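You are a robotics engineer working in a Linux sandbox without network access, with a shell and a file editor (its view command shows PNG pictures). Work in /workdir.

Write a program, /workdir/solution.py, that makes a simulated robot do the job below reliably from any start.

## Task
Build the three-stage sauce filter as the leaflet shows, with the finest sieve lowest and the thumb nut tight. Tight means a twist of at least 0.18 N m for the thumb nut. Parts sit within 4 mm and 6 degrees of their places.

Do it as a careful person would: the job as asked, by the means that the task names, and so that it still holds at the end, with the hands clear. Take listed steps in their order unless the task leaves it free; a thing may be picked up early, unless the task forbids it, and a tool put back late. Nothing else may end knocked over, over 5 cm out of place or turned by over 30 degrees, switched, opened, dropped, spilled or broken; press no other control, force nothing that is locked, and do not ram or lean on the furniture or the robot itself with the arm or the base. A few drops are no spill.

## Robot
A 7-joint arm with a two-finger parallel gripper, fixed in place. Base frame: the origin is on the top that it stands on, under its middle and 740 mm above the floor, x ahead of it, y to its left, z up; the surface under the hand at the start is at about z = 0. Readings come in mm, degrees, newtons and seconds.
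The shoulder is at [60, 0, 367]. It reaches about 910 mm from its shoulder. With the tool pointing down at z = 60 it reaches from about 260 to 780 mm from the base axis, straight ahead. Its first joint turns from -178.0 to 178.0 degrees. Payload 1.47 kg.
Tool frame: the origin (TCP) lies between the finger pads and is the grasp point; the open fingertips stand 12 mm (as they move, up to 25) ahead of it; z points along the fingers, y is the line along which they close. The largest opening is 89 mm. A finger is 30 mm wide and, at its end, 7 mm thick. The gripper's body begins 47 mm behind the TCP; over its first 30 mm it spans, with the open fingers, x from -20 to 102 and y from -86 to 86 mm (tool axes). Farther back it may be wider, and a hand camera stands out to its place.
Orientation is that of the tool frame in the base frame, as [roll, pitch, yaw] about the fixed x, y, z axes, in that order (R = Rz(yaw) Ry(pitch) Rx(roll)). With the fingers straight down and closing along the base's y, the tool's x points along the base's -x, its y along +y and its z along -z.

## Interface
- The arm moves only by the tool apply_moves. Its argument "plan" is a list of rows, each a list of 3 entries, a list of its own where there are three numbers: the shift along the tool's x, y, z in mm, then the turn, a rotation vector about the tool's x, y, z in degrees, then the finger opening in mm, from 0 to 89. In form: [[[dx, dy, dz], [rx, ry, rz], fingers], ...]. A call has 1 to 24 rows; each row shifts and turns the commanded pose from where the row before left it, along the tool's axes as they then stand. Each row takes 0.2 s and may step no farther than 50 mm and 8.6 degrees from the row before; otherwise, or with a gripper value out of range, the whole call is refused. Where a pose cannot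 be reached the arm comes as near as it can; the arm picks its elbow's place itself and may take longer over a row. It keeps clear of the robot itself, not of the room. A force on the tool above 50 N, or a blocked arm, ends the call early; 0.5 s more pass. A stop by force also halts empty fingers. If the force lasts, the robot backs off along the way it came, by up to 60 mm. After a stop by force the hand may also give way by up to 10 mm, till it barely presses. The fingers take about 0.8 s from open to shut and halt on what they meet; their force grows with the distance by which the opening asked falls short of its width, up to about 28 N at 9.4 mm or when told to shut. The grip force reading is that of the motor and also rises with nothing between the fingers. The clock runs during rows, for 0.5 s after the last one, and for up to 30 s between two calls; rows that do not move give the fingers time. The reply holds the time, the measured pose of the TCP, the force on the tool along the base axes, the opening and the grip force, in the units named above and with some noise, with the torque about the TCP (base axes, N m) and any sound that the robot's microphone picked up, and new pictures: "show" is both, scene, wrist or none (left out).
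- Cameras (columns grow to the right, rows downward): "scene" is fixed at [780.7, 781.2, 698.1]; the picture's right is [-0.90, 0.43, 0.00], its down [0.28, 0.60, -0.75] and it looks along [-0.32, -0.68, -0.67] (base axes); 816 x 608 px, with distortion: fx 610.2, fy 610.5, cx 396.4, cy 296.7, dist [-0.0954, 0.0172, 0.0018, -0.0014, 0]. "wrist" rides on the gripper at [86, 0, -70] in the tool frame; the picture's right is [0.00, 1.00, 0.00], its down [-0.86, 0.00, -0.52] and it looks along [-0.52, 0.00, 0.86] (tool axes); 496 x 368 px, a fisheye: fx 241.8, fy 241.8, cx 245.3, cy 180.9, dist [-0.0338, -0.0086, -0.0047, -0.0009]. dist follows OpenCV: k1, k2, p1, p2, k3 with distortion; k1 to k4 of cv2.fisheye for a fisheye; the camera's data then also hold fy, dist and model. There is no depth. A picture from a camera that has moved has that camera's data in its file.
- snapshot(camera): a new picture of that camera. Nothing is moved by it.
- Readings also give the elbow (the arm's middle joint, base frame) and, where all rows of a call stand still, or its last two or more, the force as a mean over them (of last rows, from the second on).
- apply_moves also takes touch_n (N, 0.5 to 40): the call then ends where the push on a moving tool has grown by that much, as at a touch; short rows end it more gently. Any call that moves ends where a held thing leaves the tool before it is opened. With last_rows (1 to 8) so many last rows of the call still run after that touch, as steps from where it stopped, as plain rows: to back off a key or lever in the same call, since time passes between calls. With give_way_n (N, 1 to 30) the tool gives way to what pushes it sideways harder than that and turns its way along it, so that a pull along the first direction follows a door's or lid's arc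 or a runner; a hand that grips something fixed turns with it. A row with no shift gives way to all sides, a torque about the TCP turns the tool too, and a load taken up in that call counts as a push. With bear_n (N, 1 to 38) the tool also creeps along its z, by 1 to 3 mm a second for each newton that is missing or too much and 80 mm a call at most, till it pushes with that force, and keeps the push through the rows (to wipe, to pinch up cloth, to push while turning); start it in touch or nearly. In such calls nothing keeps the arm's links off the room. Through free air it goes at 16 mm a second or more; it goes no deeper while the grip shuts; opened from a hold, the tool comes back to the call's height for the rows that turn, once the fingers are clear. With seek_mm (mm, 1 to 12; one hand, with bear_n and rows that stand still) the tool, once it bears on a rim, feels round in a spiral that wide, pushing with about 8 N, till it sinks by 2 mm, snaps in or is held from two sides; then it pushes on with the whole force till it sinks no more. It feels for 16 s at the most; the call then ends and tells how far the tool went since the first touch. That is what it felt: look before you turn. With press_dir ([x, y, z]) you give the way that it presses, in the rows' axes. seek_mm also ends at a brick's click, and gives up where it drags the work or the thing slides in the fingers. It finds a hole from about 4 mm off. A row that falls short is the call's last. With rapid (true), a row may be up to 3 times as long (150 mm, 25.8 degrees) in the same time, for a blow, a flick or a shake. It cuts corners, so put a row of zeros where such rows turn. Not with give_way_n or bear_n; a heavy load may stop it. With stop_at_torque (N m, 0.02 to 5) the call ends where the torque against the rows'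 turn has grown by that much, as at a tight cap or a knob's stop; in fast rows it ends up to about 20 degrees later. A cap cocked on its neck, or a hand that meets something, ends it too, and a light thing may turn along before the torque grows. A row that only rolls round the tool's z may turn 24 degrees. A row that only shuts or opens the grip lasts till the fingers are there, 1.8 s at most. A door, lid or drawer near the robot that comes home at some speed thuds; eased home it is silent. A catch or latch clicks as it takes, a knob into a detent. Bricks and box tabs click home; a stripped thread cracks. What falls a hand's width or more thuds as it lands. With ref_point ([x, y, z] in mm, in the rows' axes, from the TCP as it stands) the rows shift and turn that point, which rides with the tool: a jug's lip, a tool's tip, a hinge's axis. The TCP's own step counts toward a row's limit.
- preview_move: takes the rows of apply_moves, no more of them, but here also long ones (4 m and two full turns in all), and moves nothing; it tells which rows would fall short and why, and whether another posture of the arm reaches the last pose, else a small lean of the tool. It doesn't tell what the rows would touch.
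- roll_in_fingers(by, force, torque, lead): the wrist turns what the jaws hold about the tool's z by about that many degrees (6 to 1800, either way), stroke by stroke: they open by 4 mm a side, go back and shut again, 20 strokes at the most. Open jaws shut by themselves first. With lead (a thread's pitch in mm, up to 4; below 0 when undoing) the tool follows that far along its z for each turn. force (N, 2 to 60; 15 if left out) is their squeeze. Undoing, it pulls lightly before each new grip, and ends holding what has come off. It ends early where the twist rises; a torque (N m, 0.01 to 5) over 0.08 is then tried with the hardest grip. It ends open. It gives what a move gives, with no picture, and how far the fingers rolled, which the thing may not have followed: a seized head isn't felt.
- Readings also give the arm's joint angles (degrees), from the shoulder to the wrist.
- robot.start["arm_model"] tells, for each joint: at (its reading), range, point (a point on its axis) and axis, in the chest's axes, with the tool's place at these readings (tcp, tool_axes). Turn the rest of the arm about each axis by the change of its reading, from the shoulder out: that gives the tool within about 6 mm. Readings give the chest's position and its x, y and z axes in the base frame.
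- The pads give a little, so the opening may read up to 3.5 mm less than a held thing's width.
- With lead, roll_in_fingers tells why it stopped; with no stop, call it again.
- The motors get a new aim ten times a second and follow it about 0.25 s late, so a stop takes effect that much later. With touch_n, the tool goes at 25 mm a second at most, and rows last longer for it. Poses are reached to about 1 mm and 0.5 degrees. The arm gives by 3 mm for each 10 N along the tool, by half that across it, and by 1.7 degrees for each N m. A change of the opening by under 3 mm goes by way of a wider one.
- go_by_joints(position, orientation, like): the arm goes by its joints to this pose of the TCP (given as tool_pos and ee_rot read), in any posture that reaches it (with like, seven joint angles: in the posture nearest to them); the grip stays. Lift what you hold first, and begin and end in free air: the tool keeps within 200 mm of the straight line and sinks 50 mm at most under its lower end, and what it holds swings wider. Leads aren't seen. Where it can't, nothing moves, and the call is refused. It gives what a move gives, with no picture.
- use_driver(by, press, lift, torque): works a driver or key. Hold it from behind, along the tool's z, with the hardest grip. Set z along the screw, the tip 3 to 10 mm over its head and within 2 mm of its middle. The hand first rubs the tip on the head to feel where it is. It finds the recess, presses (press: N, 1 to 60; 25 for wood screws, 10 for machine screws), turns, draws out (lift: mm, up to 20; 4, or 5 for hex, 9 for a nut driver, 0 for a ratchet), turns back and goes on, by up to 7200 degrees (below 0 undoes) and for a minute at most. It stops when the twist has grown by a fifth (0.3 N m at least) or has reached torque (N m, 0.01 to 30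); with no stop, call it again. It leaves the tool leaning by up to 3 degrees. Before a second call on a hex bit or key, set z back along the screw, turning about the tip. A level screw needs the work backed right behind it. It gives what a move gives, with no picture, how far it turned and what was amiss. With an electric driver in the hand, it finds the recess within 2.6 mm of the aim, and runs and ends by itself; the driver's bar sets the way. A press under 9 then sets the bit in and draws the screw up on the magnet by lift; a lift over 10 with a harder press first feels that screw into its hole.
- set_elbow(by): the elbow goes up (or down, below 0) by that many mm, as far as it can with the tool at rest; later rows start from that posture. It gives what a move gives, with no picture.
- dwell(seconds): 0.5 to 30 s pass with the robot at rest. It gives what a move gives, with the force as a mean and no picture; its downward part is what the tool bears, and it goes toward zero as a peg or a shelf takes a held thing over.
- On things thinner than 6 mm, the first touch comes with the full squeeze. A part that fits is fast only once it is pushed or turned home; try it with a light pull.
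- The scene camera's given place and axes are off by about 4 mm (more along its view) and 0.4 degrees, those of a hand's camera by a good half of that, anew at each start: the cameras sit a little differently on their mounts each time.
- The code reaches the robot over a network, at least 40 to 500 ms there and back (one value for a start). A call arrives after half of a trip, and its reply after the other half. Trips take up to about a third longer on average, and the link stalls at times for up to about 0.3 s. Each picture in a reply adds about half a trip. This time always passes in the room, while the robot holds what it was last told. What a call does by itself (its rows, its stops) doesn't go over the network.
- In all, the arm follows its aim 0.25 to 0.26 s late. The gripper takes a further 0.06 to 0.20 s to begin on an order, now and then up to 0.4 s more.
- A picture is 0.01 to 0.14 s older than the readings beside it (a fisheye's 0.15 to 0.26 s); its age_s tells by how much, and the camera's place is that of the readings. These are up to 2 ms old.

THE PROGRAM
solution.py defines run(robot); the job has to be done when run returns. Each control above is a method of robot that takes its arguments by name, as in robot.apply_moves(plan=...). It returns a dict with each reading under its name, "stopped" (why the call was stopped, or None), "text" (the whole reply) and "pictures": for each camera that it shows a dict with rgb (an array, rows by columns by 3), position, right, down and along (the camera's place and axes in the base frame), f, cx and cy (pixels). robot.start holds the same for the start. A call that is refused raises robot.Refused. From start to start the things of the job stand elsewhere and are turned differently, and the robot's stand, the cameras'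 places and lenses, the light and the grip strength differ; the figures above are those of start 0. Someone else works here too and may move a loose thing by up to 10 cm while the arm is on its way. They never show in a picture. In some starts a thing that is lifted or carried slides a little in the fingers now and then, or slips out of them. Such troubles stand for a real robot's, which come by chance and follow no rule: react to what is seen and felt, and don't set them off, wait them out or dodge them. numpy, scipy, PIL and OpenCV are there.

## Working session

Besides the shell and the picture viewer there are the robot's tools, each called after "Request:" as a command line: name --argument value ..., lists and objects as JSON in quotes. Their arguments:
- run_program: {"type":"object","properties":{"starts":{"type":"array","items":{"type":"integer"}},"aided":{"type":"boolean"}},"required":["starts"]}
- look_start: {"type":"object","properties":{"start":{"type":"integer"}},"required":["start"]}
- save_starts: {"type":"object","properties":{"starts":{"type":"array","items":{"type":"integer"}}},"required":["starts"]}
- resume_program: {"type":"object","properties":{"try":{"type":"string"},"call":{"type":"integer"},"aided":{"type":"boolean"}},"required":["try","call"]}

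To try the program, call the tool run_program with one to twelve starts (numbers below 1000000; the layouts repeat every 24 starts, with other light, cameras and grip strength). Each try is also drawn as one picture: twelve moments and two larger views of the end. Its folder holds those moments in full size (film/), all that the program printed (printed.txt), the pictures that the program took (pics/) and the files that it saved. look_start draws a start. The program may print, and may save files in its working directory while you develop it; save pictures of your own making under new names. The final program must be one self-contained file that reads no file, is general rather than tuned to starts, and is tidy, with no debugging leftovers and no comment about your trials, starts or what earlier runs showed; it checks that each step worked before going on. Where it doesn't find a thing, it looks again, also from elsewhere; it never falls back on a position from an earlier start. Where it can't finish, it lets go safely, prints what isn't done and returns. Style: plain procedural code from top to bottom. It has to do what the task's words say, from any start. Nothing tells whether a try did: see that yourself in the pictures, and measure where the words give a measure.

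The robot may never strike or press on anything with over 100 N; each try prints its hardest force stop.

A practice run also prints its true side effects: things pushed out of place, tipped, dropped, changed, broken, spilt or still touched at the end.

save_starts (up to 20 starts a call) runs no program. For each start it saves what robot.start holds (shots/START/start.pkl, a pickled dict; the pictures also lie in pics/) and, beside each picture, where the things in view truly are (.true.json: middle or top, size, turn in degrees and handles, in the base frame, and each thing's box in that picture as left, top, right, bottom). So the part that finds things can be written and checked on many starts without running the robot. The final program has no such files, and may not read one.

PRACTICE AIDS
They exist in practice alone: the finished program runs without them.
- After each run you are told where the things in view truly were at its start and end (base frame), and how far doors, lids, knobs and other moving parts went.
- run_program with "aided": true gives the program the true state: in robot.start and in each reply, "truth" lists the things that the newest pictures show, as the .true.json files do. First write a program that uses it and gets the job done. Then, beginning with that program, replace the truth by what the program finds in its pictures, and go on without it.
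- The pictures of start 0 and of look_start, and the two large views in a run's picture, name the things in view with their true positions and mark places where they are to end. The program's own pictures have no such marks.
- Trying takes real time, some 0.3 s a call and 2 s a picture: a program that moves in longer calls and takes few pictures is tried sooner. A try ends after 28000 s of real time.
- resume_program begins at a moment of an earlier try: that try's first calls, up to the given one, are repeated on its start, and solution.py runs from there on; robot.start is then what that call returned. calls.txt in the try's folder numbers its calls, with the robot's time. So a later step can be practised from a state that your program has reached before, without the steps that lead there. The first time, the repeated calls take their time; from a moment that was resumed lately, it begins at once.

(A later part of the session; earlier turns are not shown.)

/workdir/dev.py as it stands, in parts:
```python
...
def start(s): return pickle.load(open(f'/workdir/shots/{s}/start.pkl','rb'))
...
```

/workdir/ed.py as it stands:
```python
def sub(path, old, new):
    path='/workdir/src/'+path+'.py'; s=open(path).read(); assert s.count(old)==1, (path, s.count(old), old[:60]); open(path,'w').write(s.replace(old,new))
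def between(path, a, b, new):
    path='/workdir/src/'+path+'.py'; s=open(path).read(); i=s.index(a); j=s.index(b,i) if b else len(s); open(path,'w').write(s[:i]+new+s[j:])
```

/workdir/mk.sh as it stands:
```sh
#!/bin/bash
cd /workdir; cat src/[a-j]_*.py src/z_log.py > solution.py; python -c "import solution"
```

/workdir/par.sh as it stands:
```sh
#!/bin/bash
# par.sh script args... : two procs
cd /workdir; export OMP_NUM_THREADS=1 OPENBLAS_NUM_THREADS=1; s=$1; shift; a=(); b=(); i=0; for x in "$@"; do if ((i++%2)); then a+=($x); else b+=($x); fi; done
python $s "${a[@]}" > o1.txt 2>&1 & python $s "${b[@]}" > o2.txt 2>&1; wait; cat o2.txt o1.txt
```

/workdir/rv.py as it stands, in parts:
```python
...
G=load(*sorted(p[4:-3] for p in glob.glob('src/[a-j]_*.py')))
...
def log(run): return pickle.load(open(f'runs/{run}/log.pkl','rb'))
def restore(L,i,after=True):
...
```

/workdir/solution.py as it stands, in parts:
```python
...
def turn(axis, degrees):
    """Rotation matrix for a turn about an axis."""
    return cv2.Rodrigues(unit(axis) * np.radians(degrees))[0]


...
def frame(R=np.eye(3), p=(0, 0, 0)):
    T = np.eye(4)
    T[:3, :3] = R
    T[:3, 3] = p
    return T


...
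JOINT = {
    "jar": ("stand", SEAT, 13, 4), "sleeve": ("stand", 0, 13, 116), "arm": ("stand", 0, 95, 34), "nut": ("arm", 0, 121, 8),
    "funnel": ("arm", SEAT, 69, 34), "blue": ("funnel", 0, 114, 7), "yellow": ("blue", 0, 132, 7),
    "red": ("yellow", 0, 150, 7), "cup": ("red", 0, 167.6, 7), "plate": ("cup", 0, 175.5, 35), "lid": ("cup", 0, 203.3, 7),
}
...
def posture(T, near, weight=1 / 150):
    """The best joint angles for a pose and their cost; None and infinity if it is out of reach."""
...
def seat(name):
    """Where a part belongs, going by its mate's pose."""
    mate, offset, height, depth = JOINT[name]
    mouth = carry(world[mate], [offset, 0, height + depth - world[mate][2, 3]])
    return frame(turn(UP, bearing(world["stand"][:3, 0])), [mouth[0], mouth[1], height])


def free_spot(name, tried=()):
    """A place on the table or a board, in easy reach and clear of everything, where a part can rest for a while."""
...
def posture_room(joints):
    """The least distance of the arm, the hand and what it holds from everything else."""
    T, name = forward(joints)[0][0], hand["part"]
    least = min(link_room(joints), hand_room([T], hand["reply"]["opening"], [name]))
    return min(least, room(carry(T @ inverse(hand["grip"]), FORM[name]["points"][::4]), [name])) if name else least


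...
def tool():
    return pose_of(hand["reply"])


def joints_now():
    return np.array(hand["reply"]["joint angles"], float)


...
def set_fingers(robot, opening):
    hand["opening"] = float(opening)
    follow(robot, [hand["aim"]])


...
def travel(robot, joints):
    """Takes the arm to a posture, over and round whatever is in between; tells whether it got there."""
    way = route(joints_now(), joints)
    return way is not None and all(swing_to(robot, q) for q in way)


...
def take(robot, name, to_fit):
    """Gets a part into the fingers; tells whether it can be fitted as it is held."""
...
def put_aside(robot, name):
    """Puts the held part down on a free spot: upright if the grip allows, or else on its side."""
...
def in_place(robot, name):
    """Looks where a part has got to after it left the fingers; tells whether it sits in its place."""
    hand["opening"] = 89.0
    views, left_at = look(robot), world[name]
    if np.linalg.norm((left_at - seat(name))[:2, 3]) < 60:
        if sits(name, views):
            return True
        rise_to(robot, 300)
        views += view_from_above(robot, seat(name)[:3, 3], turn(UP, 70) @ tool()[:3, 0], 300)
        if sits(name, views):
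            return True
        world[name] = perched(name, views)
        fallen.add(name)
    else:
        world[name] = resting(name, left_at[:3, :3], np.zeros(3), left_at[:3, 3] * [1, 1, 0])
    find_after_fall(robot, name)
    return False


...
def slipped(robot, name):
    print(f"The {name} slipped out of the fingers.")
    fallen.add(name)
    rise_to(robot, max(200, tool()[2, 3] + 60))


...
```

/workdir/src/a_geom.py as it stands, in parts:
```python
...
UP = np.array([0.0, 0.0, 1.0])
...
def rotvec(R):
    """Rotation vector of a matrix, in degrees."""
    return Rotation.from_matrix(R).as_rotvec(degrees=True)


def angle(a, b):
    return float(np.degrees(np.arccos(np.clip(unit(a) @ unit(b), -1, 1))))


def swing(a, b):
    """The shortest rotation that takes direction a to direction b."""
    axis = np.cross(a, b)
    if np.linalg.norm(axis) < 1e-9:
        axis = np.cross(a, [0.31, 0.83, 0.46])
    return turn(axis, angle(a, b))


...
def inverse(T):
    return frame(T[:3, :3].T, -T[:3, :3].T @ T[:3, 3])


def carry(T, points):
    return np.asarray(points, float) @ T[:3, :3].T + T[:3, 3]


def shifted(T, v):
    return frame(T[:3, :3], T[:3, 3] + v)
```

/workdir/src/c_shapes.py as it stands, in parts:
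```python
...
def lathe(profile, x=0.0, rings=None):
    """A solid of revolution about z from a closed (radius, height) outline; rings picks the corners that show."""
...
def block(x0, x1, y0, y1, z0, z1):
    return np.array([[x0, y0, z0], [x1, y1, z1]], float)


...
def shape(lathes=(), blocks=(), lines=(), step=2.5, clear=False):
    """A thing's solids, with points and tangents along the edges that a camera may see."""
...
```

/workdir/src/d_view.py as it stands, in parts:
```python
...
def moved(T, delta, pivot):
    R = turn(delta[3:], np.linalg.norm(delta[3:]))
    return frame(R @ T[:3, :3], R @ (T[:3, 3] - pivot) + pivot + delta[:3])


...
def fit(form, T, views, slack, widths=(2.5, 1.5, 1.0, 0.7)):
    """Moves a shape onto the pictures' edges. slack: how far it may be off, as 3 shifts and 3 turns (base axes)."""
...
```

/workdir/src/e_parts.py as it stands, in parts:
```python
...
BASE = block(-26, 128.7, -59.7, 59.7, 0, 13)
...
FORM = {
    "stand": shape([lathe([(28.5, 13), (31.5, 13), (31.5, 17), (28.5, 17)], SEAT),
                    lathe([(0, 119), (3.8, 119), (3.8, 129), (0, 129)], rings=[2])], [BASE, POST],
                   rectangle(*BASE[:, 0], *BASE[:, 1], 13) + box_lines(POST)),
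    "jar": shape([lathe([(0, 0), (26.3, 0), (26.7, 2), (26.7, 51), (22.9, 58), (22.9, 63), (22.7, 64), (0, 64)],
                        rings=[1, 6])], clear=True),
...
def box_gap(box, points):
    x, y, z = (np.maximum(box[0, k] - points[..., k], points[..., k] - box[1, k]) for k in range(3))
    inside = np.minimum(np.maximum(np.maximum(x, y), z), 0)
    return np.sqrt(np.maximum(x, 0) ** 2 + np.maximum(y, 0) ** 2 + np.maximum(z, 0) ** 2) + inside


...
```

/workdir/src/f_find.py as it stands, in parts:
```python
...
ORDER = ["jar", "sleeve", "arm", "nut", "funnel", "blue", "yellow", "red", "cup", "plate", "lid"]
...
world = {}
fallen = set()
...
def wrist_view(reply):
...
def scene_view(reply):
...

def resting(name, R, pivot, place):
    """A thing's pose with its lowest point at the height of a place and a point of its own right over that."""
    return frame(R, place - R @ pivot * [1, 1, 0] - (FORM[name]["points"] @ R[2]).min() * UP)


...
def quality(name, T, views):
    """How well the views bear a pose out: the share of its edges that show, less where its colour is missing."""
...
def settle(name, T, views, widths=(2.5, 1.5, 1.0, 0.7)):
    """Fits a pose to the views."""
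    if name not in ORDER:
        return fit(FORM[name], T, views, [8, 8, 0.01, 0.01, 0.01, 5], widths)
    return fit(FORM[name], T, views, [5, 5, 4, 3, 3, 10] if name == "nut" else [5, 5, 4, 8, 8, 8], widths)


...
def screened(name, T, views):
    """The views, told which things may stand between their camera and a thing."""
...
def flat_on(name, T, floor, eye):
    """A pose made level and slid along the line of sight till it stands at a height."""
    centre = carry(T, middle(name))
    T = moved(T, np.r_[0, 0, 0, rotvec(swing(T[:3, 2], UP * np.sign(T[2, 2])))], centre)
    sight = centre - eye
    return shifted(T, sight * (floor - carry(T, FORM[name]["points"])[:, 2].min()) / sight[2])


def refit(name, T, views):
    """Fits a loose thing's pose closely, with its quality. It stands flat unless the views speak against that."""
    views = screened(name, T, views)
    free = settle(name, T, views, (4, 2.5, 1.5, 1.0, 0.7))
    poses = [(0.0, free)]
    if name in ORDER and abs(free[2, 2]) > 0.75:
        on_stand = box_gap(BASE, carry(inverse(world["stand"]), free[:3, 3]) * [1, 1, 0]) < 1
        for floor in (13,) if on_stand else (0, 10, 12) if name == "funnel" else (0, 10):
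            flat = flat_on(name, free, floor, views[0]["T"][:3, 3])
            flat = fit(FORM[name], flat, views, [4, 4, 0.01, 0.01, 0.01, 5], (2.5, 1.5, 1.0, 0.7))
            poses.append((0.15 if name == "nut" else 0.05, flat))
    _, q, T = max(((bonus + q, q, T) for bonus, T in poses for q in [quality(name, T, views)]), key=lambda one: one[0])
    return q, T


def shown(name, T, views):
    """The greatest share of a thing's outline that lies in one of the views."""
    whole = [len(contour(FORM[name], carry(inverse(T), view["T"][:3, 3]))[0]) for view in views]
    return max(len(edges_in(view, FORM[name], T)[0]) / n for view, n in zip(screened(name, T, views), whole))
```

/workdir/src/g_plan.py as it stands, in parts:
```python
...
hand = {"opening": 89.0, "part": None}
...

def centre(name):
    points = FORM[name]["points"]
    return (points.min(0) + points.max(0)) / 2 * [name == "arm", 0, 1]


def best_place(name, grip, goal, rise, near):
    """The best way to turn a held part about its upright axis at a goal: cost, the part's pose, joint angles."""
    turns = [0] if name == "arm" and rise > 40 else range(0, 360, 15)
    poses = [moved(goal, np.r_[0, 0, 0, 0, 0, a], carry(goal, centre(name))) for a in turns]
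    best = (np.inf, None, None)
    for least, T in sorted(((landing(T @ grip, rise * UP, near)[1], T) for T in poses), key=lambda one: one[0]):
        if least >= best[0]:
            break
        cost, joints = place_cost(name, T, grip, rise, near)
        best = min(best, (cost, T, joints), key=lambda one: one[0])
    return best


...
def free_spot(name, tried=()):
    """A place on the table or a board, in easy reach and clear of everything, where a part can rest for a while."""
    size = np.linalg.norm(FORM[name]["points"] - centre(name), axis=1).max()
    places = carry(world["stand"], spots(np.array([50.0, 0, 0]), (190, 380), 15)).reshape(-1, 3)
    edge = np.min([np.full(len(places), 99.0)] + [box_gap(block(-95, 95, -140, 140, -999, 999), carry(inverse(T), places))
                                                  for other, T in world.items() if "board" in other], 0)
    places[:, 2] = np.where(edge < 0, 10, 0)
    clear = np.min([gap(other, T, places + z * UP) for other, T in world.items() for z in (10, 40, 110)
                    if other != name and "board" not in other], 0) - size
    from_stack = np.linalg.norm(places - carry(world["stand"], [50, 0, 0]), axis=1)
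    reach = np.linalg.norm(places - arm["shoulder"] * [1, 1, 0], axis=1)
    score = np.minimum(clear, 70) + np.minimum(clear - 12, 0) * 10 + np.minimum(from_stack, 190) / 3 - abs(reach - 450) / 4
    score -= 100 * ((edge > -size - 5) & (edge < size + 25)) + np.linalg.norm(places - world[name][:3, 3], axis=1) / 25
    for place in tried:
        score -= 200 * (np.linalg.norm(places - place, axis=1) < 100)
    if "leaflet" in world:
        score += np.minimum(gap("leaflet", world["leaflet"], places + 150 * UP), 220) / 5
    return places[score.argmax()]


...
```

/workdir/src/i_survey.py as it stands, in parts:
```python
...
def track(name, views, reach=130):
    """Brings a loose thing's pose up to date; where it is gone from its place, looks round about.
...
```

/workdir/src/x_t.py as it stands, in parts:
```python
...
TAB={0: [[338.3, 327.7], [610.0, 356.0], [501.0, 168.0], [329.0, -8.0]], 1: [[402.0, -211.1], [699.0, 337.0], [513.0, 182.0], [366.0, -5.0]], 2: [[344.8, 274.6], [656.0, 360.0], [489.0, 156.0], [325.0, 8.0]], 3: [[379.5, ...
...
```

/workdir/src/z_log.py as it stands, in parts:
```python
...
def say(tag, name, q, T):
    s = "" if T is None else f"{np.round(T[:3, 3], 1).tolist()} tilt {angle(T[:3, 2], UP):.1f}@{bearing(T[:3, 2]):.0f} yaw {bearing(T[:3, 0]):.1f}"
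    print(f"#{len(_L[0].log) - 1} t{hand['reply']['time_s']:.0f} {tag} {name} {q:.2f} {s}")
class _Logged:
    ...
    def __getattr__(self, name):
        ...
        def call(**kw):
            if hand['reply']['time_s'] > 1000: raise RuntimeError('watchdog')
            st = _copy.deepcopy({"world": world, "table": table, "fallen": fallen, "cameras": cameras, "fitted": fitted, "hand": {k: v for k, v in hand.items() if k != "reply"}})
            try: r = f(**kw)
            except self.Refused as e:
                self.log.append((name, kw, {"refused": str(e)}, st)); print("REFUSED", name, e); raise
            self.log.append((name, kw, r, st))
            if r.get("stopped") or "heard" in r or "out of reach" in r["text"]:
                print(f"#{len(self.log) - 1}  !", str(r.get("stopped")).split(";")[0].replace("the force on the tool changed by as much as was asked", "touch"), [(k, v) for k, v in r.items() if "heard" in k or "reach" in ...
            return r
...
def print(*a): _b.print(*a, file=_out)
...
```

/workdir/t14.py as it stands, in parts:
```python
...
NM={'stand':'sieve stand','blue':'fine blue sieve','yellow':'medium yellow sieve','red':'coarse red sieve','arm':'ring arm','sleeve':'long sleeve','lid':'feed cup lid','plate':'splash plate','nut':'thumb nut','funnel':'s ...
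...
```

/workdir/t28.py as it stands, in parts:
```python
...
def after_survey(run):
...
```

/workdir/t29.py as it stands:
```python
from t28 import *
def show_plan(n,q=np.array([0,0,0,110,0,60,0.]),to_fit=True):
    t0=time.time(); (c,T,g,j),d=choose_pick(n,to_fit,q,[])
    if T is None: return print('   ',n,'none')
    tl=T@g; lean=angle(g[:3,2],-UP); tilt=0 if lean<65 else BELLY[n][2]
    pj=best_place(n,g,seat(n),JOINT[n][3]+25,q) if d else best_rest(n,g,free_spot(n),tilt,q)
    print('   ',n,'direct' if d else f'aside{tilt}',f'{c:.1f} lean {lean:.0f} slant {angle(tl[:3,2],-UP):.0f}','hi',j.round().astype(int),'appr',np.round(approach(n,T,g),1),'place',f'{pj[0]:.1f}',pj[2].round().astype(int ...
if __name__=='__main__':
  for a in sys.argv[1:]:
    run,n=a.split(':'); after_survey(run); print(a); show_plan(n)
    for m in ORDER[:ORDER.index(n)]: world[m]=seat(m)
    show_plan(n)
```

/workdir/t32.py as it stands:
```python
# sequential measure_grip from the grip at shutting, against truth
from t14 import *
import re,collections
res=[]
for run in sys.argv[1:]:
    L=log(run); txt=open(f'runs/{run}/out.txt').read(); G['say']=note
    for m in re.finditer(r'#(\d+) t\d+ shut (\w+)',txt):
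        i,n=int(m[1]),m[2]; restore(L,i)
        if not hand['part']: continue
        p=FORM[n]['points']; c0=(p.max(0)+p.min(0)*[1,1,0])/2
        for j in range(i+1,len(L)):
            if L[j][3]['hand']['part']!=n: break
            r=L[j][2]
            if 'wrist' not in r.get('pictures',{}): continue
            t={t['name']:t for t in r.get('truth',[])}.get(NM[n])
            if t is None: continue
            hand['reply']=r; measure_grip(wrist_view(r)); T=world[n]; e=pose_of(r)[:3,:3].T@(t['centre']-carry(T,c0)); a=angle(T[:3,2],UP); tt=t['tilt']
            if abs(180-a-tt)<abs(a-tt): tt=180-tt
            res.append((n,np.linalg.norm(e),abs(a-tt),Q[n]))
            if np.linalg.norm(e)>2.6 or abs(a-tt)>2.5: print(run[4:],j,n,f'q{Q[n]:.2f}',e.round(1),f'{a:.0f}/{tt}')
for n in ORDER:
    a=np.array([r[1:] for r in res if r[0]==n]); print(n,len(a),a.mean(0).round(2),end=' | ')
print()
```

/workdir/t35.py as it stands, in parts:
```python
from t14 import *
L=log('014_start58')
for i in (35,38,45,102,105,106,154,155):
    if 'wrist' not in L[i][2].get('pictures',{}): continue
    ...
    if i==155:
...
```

```bash
cd /workdir && cat > /tmp/e.py <<'E'
from ed import *
between('f_find','def refit(','def shown(','''def board_gap(places):
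    """How far places on the table lie outside the nearest board; below zero on it."""
    gaps = [box_gap(block(-95, 95, -140, 140, -999, 999), carry(inverse(T), places))
            for name, T in world.items() if "board" in name]
    return np.min(gaps + [np.full(np.shape(places)[:-1], 99.0)], 0)


def refit(name, T, views):
    """Fits a loose thing's pose closely, with its quality. It stands flat unless the views speak against that."""
    views = screened(name, T, views)
    free = settle(name, T, views, (4, 2.5, 1.5, 1.0, 0.7))
    poses = [(0.0, free)]
    if name in ORDER and abs(free[2, 2]) > 0.75:
        on_stand = box_gap(BASE, carry(inverse(world["stand"]), free[:3, 3]) * [1, 1, 0]) < 1
        for floor in (13,) if on_stand else (0, 10, 12) if name == "funnel" else (0, 10):
            flat = flat_on(name, free, floor, views[0]["T"][:3, 3])
            flat = fit(FORM[name], flat, views, [4, 4, 0.01, 0.01, 0.01, 5], (2.5, 1.5, 1.0, 0.7))
            afloat = floor == 10 and board_gap(carry(flat, centre(name))) > 15
            poses.append(((0.15 if name == "nut" else 0.05) - 0.12 * afloat, flat))
    _, q, T = max(((bonus + q, q, T) for bonus, T in poses for q in [quality(name, T, views)]), key=lambda one: one[0])
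    return q, T


''')
between('g_plan','    edge = np.min([np.full','    places[:, 2]','    edge = board_gap(places)\n')
between('g_plan','def centre(name):','def best_place','')
sub('f_find','def resting(name','''def centre(name):
    points = FORM[name]["points"]
    return (points.min(0) + points.max(0)) / 2 * [name == "arm", 0, 1]


def resting(name''')
E
python /tmp/e.py; ./mk.sh; python t35.py | grep -e '->'; cat > t36.py <<'E'
# replay of the pick looks against truth
from t14 import *
import re
res=[]
for run in sys.argv[1:]:
    L=log(run); txt=open(f'runs/{run}/out.txt').read(); G['say']=note
    for m in re.finditer(r'#(\d+) t\d+ close (\w+)',txt):
        i,n=int(m[1]),m[2]
        j=max(k for k in range(i) if 'scene' in L[k][2].get('pictures',{}))
        restore(L,j,False); hand['reply']=L[j][2]; v=[wrist_view(L[j][2]),scene_view(L[j][2])]
        if not track(n,v[:1]) and not track(n,v): print(run,i,n,'lost'); continue
        c=[wrist_view(L[i][2])]; q,T=refit(n,world[n],c); T=refit(n,T,c+v[:1])[1]
        t={t['name']:t for t in L[i][2].get('truth',[])}.get(NM[n])
        if t is None: continue
        p=FORM[n]['points']; c0=(p.max(0)+p.min(0)*[1,1,0])/2
        e=t['centre']-carry(T,c0); a=angle(T[:3,2],UP); tt=t['tilt']
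        if n=='sleeve' and abs(180-a-tt)<abs(a-tt): tt=180-tt
        res.append((n,np.linalg.norm(e),abs(a-tt),q))
        if np.linalg.norm(e)>2.8 or abs(a-tt)>4: print(run[4:],i,n,f'q{q:.2f}',e.round(1),f'{a:.0f}/{tt}')
for n in ORDER:
    a=np.array([r[1:] for r in res if r[0]==n]); print(n,len(a),a.mean(0).round(2),end=' | ')
print()
E
./par.sh t36.py $(cd runs; ls -d 013* 014*); ./par.sh t32.py $(cd runs; ls -d 014*)
```

```text
  -> 180 [366.83 352.82  22.9 ] 0.6s
  -> 180 [367.02 352.92  22.9 ] 0.5s
  -> 180 [367.19 352.87  22.9 ] 1.4s
  -> 174 [338.31 221.63  33.11] 0.4s
  -> 180 [334.87 220.67  22.9 ] 0.5s
  -> 180 [334.59 220.72  22.9 ] 0.5s
  -> 180 [ 388.75 -301.65   22.9 ] 0.5s
  -> 180 [ 388.94 -301.31   22.9 ] 0.5s
start32 14 nut q0.42 [ 0.8 -0.4 -3.3] 89/94
start32 78 nut q0.54 [-1.3 -0.4 -4.5] 97/94
start46 62 nut q0.53 [-0.2  0.3 -5.3] 65/63
start51 60 nut q0.02 [31.6 76.7  0.5] 0/0
start58 28 nut q0.50 [-0.3  0.5 -2. ] 67/63
start58 38 nut q0.52 [-0.2  0.8 -1.7] 56/180
start58 45 nut q0.33 [ 0.2 -1.2  2.9] 56/180
start58 106 nut q0.42 [ 2.4 -2.8  0.6] 0/180
start58 155 nut q0.45 [1.5 3.2 0.6] 0/180
start58 205 nut q0.45 [2.4 3.4 0.6] 0/180
start58 255 nut q0.44 [2.3 2.8 0.5] 0/180
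start58 306 nut q0.45 [1.4 4.1 0.6] 0/180
start58 318 nut q0.47 [1.1 4.  0.6] 0/180
start58 330 nut q0.47 [1.3 4.  0.5] 0/180
start61 29 sleeve q0.53 [ 4.1 -3.   2.2] 74/73
start61 36 sleeve q0.70 [-0.9  1.5  0.5] 81/73
jar 9 [0.8  0.3  0.49] | sleeve 15 [1.37 0.77 0.62] | arm 10 [1.02 0.14 0.65] | nut 24 [ 5.88 63.45  0.45] | funnel 9 [1.06 0.17 0.56] | blue 9 [1.27 0.17 0.57] | yellow 8 [1.29 0.09 0.54] | red 8 [1.38 0.07 0.51] | cup 9 [0.83 0.2  0.6 ] | plate 7 [1.28 0.1  0.59] | lid 8 [1.7  0.11 0.69] | 
start28 80 arm q0.07 [64.4 49.8 -6. ] 6/0
start54 65 nut q0.50 [-0.  -0.3 -2.8] 66/63
start69 70 nut q0.58 [ 0.2  0.4 -4.2] 65/63
jar 11 [1.04 0.46 0.48] | sleeve 11 [0.53 0.12 0.67] | arm 11 [8.17 0.57 0.62] | nut 13 [1.29 0.66 0.52] | funnel 11 [0.54 0.   0.52] | blue 10 [1.13 0.36 0.57] | yellow 10 [1.18 0.27 0.56] | red 10 [1.3  0.37 0.55] | cup 10 [0.74 0.02 0.63] | plate 11 [1.3  0.   0.58] | lid 10 [1.6  0.02 0.68] | 
start58 51 nut q0.08 [-0.9  0.3 -3. ] 0/56
start58 111 nut q0.31 [-4.1 -0.6 -0.1] 0/0
start58 112 nut q0.28 [-3.9  0.3  0.3] 0/0
start58 120 nut q0.29 [-3.9 -0.4  0.3] 0/0
start58 121 nut q0.24 [-3.3 -0.4  0.1] 0/0
start58 129 nut q0.29 [-4.2 -0.3  0.7] 0/1
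start58 130 nut q0.25 [-3.7  0.2  0. ] 0/1
start58 138 nut q0.28 [-3.8  0.2 -0.3] 0/1
start58 139 nut q0.25 [-4.1 -0.2  0.4] 0/1
start58 148 nut q0.26 [-4.3 -0.2  0.3] 0/1
start58 161 nut q0.30 [-4.3 -0.   0.5] 0/0
start58 162 nut q0.29 [-3.6  0.3  0.2] 0/0
start58 170 nut q0.27 [-3.9 -0.4 -0. ] 0/0
start58 171 nut q0.25 [-3.2 -0.1  0.4] 0/0
start58 179 nut q0.27 [-3.8  0.4  0.1] 0/0
start58 180 nut q0.25 [-3.8  0.2 -0.1] 0/0
start58 188 nut q0.27 [-3.8 -0.6  0.3] 0/1
start58 189 nut q0.25 [-4.1  0.4 -0.4] 0/1
start58 198 nut q0.25 [-3.7 -0.3 -0.3] 0/1
start58 211 nut q0.29 [-4.1 -0.2  0.6] 0/0
start58 212 nut q0.26 [-4.2 -0.5 -0. ] 0/0
start58 220 nut q0.28 [-4.  -0.3  0.5] 0/0
start58 221 nut q0.26 [-4.2  0.3 -0.2] 0/0
start58 229 nut q0.28 [-4.4 -0.5  0.4] 0/1
start58 230 nut q0.27 [-4.1 -0.   0.8] 0/1
start58 238 nut q0.28 [-3.8 -0.3  0.4] 0/1
start58 239 nut q0.23 [-3.9  0.4  0.7] 0/1
start58 248 nut q0.26 [-3.8 -0.2  0.6] 0/1
start58 261 nut q0.32 [-3.7 -0.9 -0.6] 0/0
start58 262 nut q0.27 [-3.2 -0.4 -0. ] 0/0
start58 270 nut q0.24 [-5.3 -0.8 -3.5] 0/2
start58 271 nut q0.27 [-5.1 -0.7 -2.4] 0/2
start58 279 nut q0.23 [-5.2  0.  -3.4] 0/2
start58 280 nut q0.26 [-5.2 -0.3 -3.2] 0/2
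start58 288 nut q0.24 [-5.4 -0.5 -3.4] 0/2
start58 289 nut q0.25 [-5.2 -0.6 -2.9] 0/2
start58 299 nut q0.23 [-5.7 -0.2 -3.4] 0/2
start58 311 nut q0.27 [-3.8  0.1 -0.2] 0/0
start58 323 nut q0.28 [-3.5 -0.1 -0.4] 0/0
start58 335 nut q0.29 [-4.1  0.4 -0.7] 0/0
start68 185 plate q0.45 [ 1.2 -0.3  0.1] 0/4
start68 186 plate q0.45 [0.6 0.  0.1] 0/4
jar 12 [1.13 0.44 0.51] | sleeve 11 [0.96 0.13 0.65] | arm 10 [1.02 0.13 0.69] | nut 49 [3.67 1.71 0.28] | funnel 8 [1.03 0.2  0.54] | blue 8 [1.49 0.38 0.58] | yellow 8 [1.17 0.12 0.49] | red 8 [1.46 0.32 0.48] | cup 8 [0.68 0.38 0.56] | plate 8 [1.17 1.13 0.45] | lid 8 [1.75 0.53 0.36] | 
start54 71 nut q0.41 [-0.7 -0.3  2.5] 0/3
start62 30 jar q0.49 [-1.6 -0.4  2.1] 0/1
start69 76 nut q0.50 [-2.   0.5  3.6] 0/2
start69 203 lid q0.26 [ 3.2 -0.1  0.5] 0/3
start69 204 lid q0.27 [ 2.9  0.1 -0. ] 0/3
jar 12 [1.41 0.4  0.5 ] | sleeve 12 [0.78 0.21 0.53] | arm 12 [0.63 0.24 0.62] | nut 14 [1.04 0.68 0.37] | funnel 12 [0.89 0.21 0.47] | blue 12 [1.3  0.66 0.53] | yellow 12 [1.09 0.65 0.52] | red 12 [1.12 0.49 0.51] | cup 12 [0.82 0.24 0.56] | plate 12 [0.8  0.18 0.41] | lid 12 [1.77 0.64 0.3 ] | 
```

```bash
cd /workdir && cat > /tmp/e.py <<'E'
from ed import *
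between('f_find','def flat_on(','def board_gap(','''def grounded(name, T, floor, eye):
    """A pose slid along the line of sight till it rests at a height."""
    sight = carry(T, centre(name)) - eye
    return shifted(T, sight * (floor - carry(T, FORM[name]["points"])[:, 2].min()) / sight[2])


''')
between('f_find','def refit(','def shown(','''def refit(name, T, views):
    """Fits a loose thing's pose closely, with its quality. It rests on what is under it, and stands flat there,
    unless the views speak against that."""
    views = screened(name, T, views)
    free = settle(name, T, views, (4, 2.5, 1.5, 1.0, 0.7))
    poses = [(0.0, free)]
    if name in ORDER:
        pivot, flat = carry(free, centre(name)), abs(free[2, 2]) > 0.87
        guess = moved(free, np.r_[0, 0, 0, rotvec(swing(free[:3, 2], UP * np.sign(free[2, 2])))], pivot) if flat else free
        on_stand = box_gap(BASE, carry(inverse(world["stand"]), pivot) * [1, 1, 0]) < 1
        for floor in (13,) if on_stand else (0, 10, 12) if name == "funnel" else (0, 10):
            rest = grounded(name, guess, floor, views[0]["T"][:3, 3])
            rest = fit(FORM[name], rest, views, [4, 4, 0.01] + [0.01 if flat else 1.5] * 2 + [5], (2.5, 1.5, 1.0, 0.7))
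            afloat = floor == 10 and board_gap(carry(rest, centre(name))) > 15
            poses.append(((0.15 if name == "nut" and flat else 0.05) - 0.12 * afloat, rest))
    _, q, T = max(((bonus + q, q, T) for bonus, T in poses for q in [quality(name, T, views)]), key=lambda one: one[0])
    return q, T


''')
E
python /tmp/e.py; ./mk.sh; cat > t37.py <<'E'
from t14 import *
import re,glob
cases=[]
for run in sorted(p[5:] for p in glob.glob('runs/01[234]*')):
    txt=open(f'runs/{run}/out.txt').read() if glob.glob(f'runs/{run}/out.txt') else ''
    L=log(run)
    for m in list(re.finditer(r'#(\d+) t\d+ close nut',txt))[:6]:
        i=int(m[1]); j=max(k for k in range(i) if 'scene' in L[k][2].get('pictures',{}))
        t={t['name']:t for t in L[i][2].get('truth',[])}.get('thumb nut')
        if t: cases.append((run,[L[0],L[j],L[i],L[i]],t))
for lo,hi,zl,rc in ((15.6,15.6,10,11.2),(16.2,15.6,10,11.2),(16.2,16,10,11.2),(16.4,15.8,11,11.2),(16.4,16.2,11,11.4)):
    FORM['nut']=shape([lathe([(0, 10), (4.5, 10), (4.5, 0), (rc, 0), (rc, zl), (lo, zl), (hi, 22.9), (0, 22.9)],rings=[2, 3, 5, 6])], step=1.5)
    res={}
    for run,L,t in cases:
        restore(L,1,False); hand['reply']=L[1][2]; v=[wrist_view(L[1][2]),scene_view(L[1][2])]; n='nut'
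        if run.endswith('58') and t['tilt']==180: fallen.add('nut')
        if not track(n,v[:1]) and not track(n,v): continue
        c=[wrist_view(L[2][2])]; q,T=refit(n,world[n],c); T=refit(n,T,c+v[:1])[1]
        e=t['centre']-carry(T,centre(n)); a=angle(T[:3,2],UP)
        if q>.1: res.setdefault(round(t['tilt']/85),[]).append((np.linalg.norm(e[:2]),e[2],abs(a-t['tilt']),q))
    print(lo,hi,zl,rc,{k:(len(v),np.mean(v,0).round(2).tolist()) for k,v in res.items()})
E
python t37.py
```

```text
15.6 15.6 10 11.2 {0: (22, [0.76, 0.55, 0.09, 0.51]), 1: (8, [0.97, 0.25, 2.69, 0.49]), 2: (5, [0.88, 0.55, 0.0, 0.66])}
16.2 15.6 10 11.2 {0: (22, [0.8, 0.55, 0.09, 0.49]), 1: (8, [0.78, -0.2, 3.1, 0.49]), 2: (5, [0.93, 0.55, 0.0, 0.72])}
16.2 16 10 11.2 {0: (22, [0.82, 0.55, 0.09, 0.48]), 1: (8, [0.8, -0.31, 3.73, 0.49]), 2: (5, [1.1, 0.55, 0.0, 0.72])}
16.4 15.8 11 11.2 {0: (22, [0.79, 0.55, 0.09, 0.49]), 1: (8, [0.77, -0.01, 2.84, 0.49]), 2: (5, [1.3, 0.55, 0.0, 0.74])}
16.4 16.2 11 11.4 {0: (22, [0.8, 0.55, 0.09, 0.45]), 1: (8, [0.81, -0.12, 3.37, 0.48]), 2: (5, [1.44, 0.55, 0.0, 0.76])}
```

```bash
cd /workdir && { grep '^TAB=' src/x_t.py; cat <<'E'
DROPS={0:[('nut',110),('blue',115),('plate',110)],1:[('lid',110),('cup',115),('funnel',115)],2:[('jar',100),('yellow',115),('nut',115)],
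3:[('funnel',20),('plate',115),('sleeve',30)],5:[('cup',90),('red',100),('lid',115)],9:[('jar',115),('funnel',100),('nut',60)],
12:[('arm',40),('blue',70),('cup',60)],14:[('lid',60),('plate',60),('arm',115)]}
_survey=survey
def _drop(robot,name,tilt):
    take(robot,name,False)
    tried=[]
    for _ in range(4):
        tried.append(free_spot(name,tried))
        for h in (60,110,160,200,240):
            R=turn([0,1,0],0); best=(np.inf,None)
            for a in range(0,360,20):
                T=frame(turn(UP,a)@np.diag([1.,-1,-1])@turn([0,1,0],tilt),tried[-1]+h*UP)
                q,c=posture(T,joints_now())
                if q is not None and c<best[0] and posture_room(q)>20: best=(c,q)
            if best[0]<14 and travel(robot,best[1]):
                world[name]=tool()@inverse(hand['grip']); hand['part']=None; set_fingers(robot,89); robot.dwell(seconds=1.5); say('DROP',name,tilt,world[name])
                q,_=posture(frame(swing(tool()[:3,2],-UP)@tool()[:3,:3],tool()[:3,3]*[1,1,0]+260*UP),joints_now())
                if q is not None: travel(robot,q)
                raise Slipped
    put_aside(robot,name)
def survey(robot):
    _survey(robot)
    key=min(TAB,key=lambda k:np.hypot(*(np.array(TAB[k][0])-robot.start['tool_pos'][:2])))
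    for name,tilt in DROPS.get(key,()):
        try: _drop(robot,name,tilt)
        except Slipped:
            slipped(robot,name); in_place(robot,name)
E
} > src/y_test.py; cat > mk.sh <<'E'
#!/bin/bash
cd /workdir; cat src/[a-j]_*.py ${1:+src/y_test.py} src/z_log.py > solution.py; python -c "import solution"
E
sed -i "s/> 1000: raise/> 1500: raise/" src/z_log.py; sed -n 1,5p src/y_test.py | cut -c1-100; cat > /tmp/e.py <<'E'
from ed import *
sub('j_work','''    if np.linalg.norm((left_at - seat(name))[:2, 3]) < 60:''','''    if JOINT[name][0] in ["stand"] + fitted and np.linalg.norm((left_at - seat(name))[:2, 3]) < 60:''')
E
python /tmp/e.py; ./mk.sh test; python - <<'E'
import sys; sys.argv=['x']
from t29 import *
after_survey('014_start48')
for n,t in (('nut',180),('lid',180),('lid',143),('plate',124),('blue',180),('funnel',180),('cup',180),('jar',180),('jar',90),('blue',90)):
    keep=world[n]; world[n]=resting(n,turn([1,0,0],t),centre(n),free_spot(n)); print(t,end=''); show_plan(n,to_fit=False); world[n]=keep
E
```

```text
TAB={0: [[338.3, 327.7], [610.0, 356.0], [501.0, 168.0], [329.0, -8.0]], 1: [[402.0, -211.1], [699.0
DROPS={0:[('nut',110),('blue',115),('plate',110)],1:[('lid',110),('cup',115),('funnel',115)],2:[('ja
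3:[('funnel',20),('plate',115),('sleeve',30)],5:[('cup',90),('red',100),('lid',115)],9:[('jar',115),
12:[('arm',40),('blue',70),('cup',60)],14:[('lid',60),('plate',60),('arm',115)]}
_survey=survey
180    nut aside90 27.0 lean 120 slant 60 hi [  -5   53   31   99   21   75 -140] appr [ 2.3 53. ] place 0.6 [ 49  42   1 101 -14  66 -16] 13s
180    lid none
143    lid aside70 21.6 lean 90 slant 53 hi [-51  62  61 151 -17  -5 -80] appr [ 0.8 80. ] place 0.2 [ 42  35   4 110  -9  55  -8] 2s
124    plate aside40 23.0 lean 70 slant 54 hi [-50  63  62 151 -17  -6 -80] appr [ 0.8 69.5] place 0.5 [ 49  42   1 100 -14  66 -16] 2s
180    blue aside90 25.7 lean 120 slant 60 hi [ 75  54 -16  88 -25  88 148] appr [ 1.1 78. ] place 0.3 [ 48  40   2 101 -14  67 -16] 11s
180    funnel aside90 25.7 lean 120 slant 60 hi [ 75  54 -16  88 -25  88 148] appr [ 1.1 78. ] place 0.3 [ 48  39   2 104 -15  66 -16] 11s
180    cup aside90 23.2 lean 120 slant 60 hi [ 75  53 -15  88 -26  88 148] appr [ 1. 78.] place 0.4 [ 48  40   1 103 -15  66 -16] 4s
180    jar aside90 21.6 lean 120 slant 60 hi [ 74  50 -14  89 -27  90 148] appr [ 0.2 74. ] place 0.4 [ 48  40   2 102 -15  66 -16] 1s
90    jar aside0 11.4 lean 30 slant 60 hi [-56  71  62 151 -15  -4 -88] appr [ 0.5 74. ] place 0.4 [ 48  40   1 103 -15  65 -16] 0s
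90    blue aside0 11.5 lean 30 slant 60 hi [-58  70  63 152 -11  -2 -92] appr [ 0.4 78. ] place 0.7 [ 49  41   1 103 -15  64 -16] 1s
```

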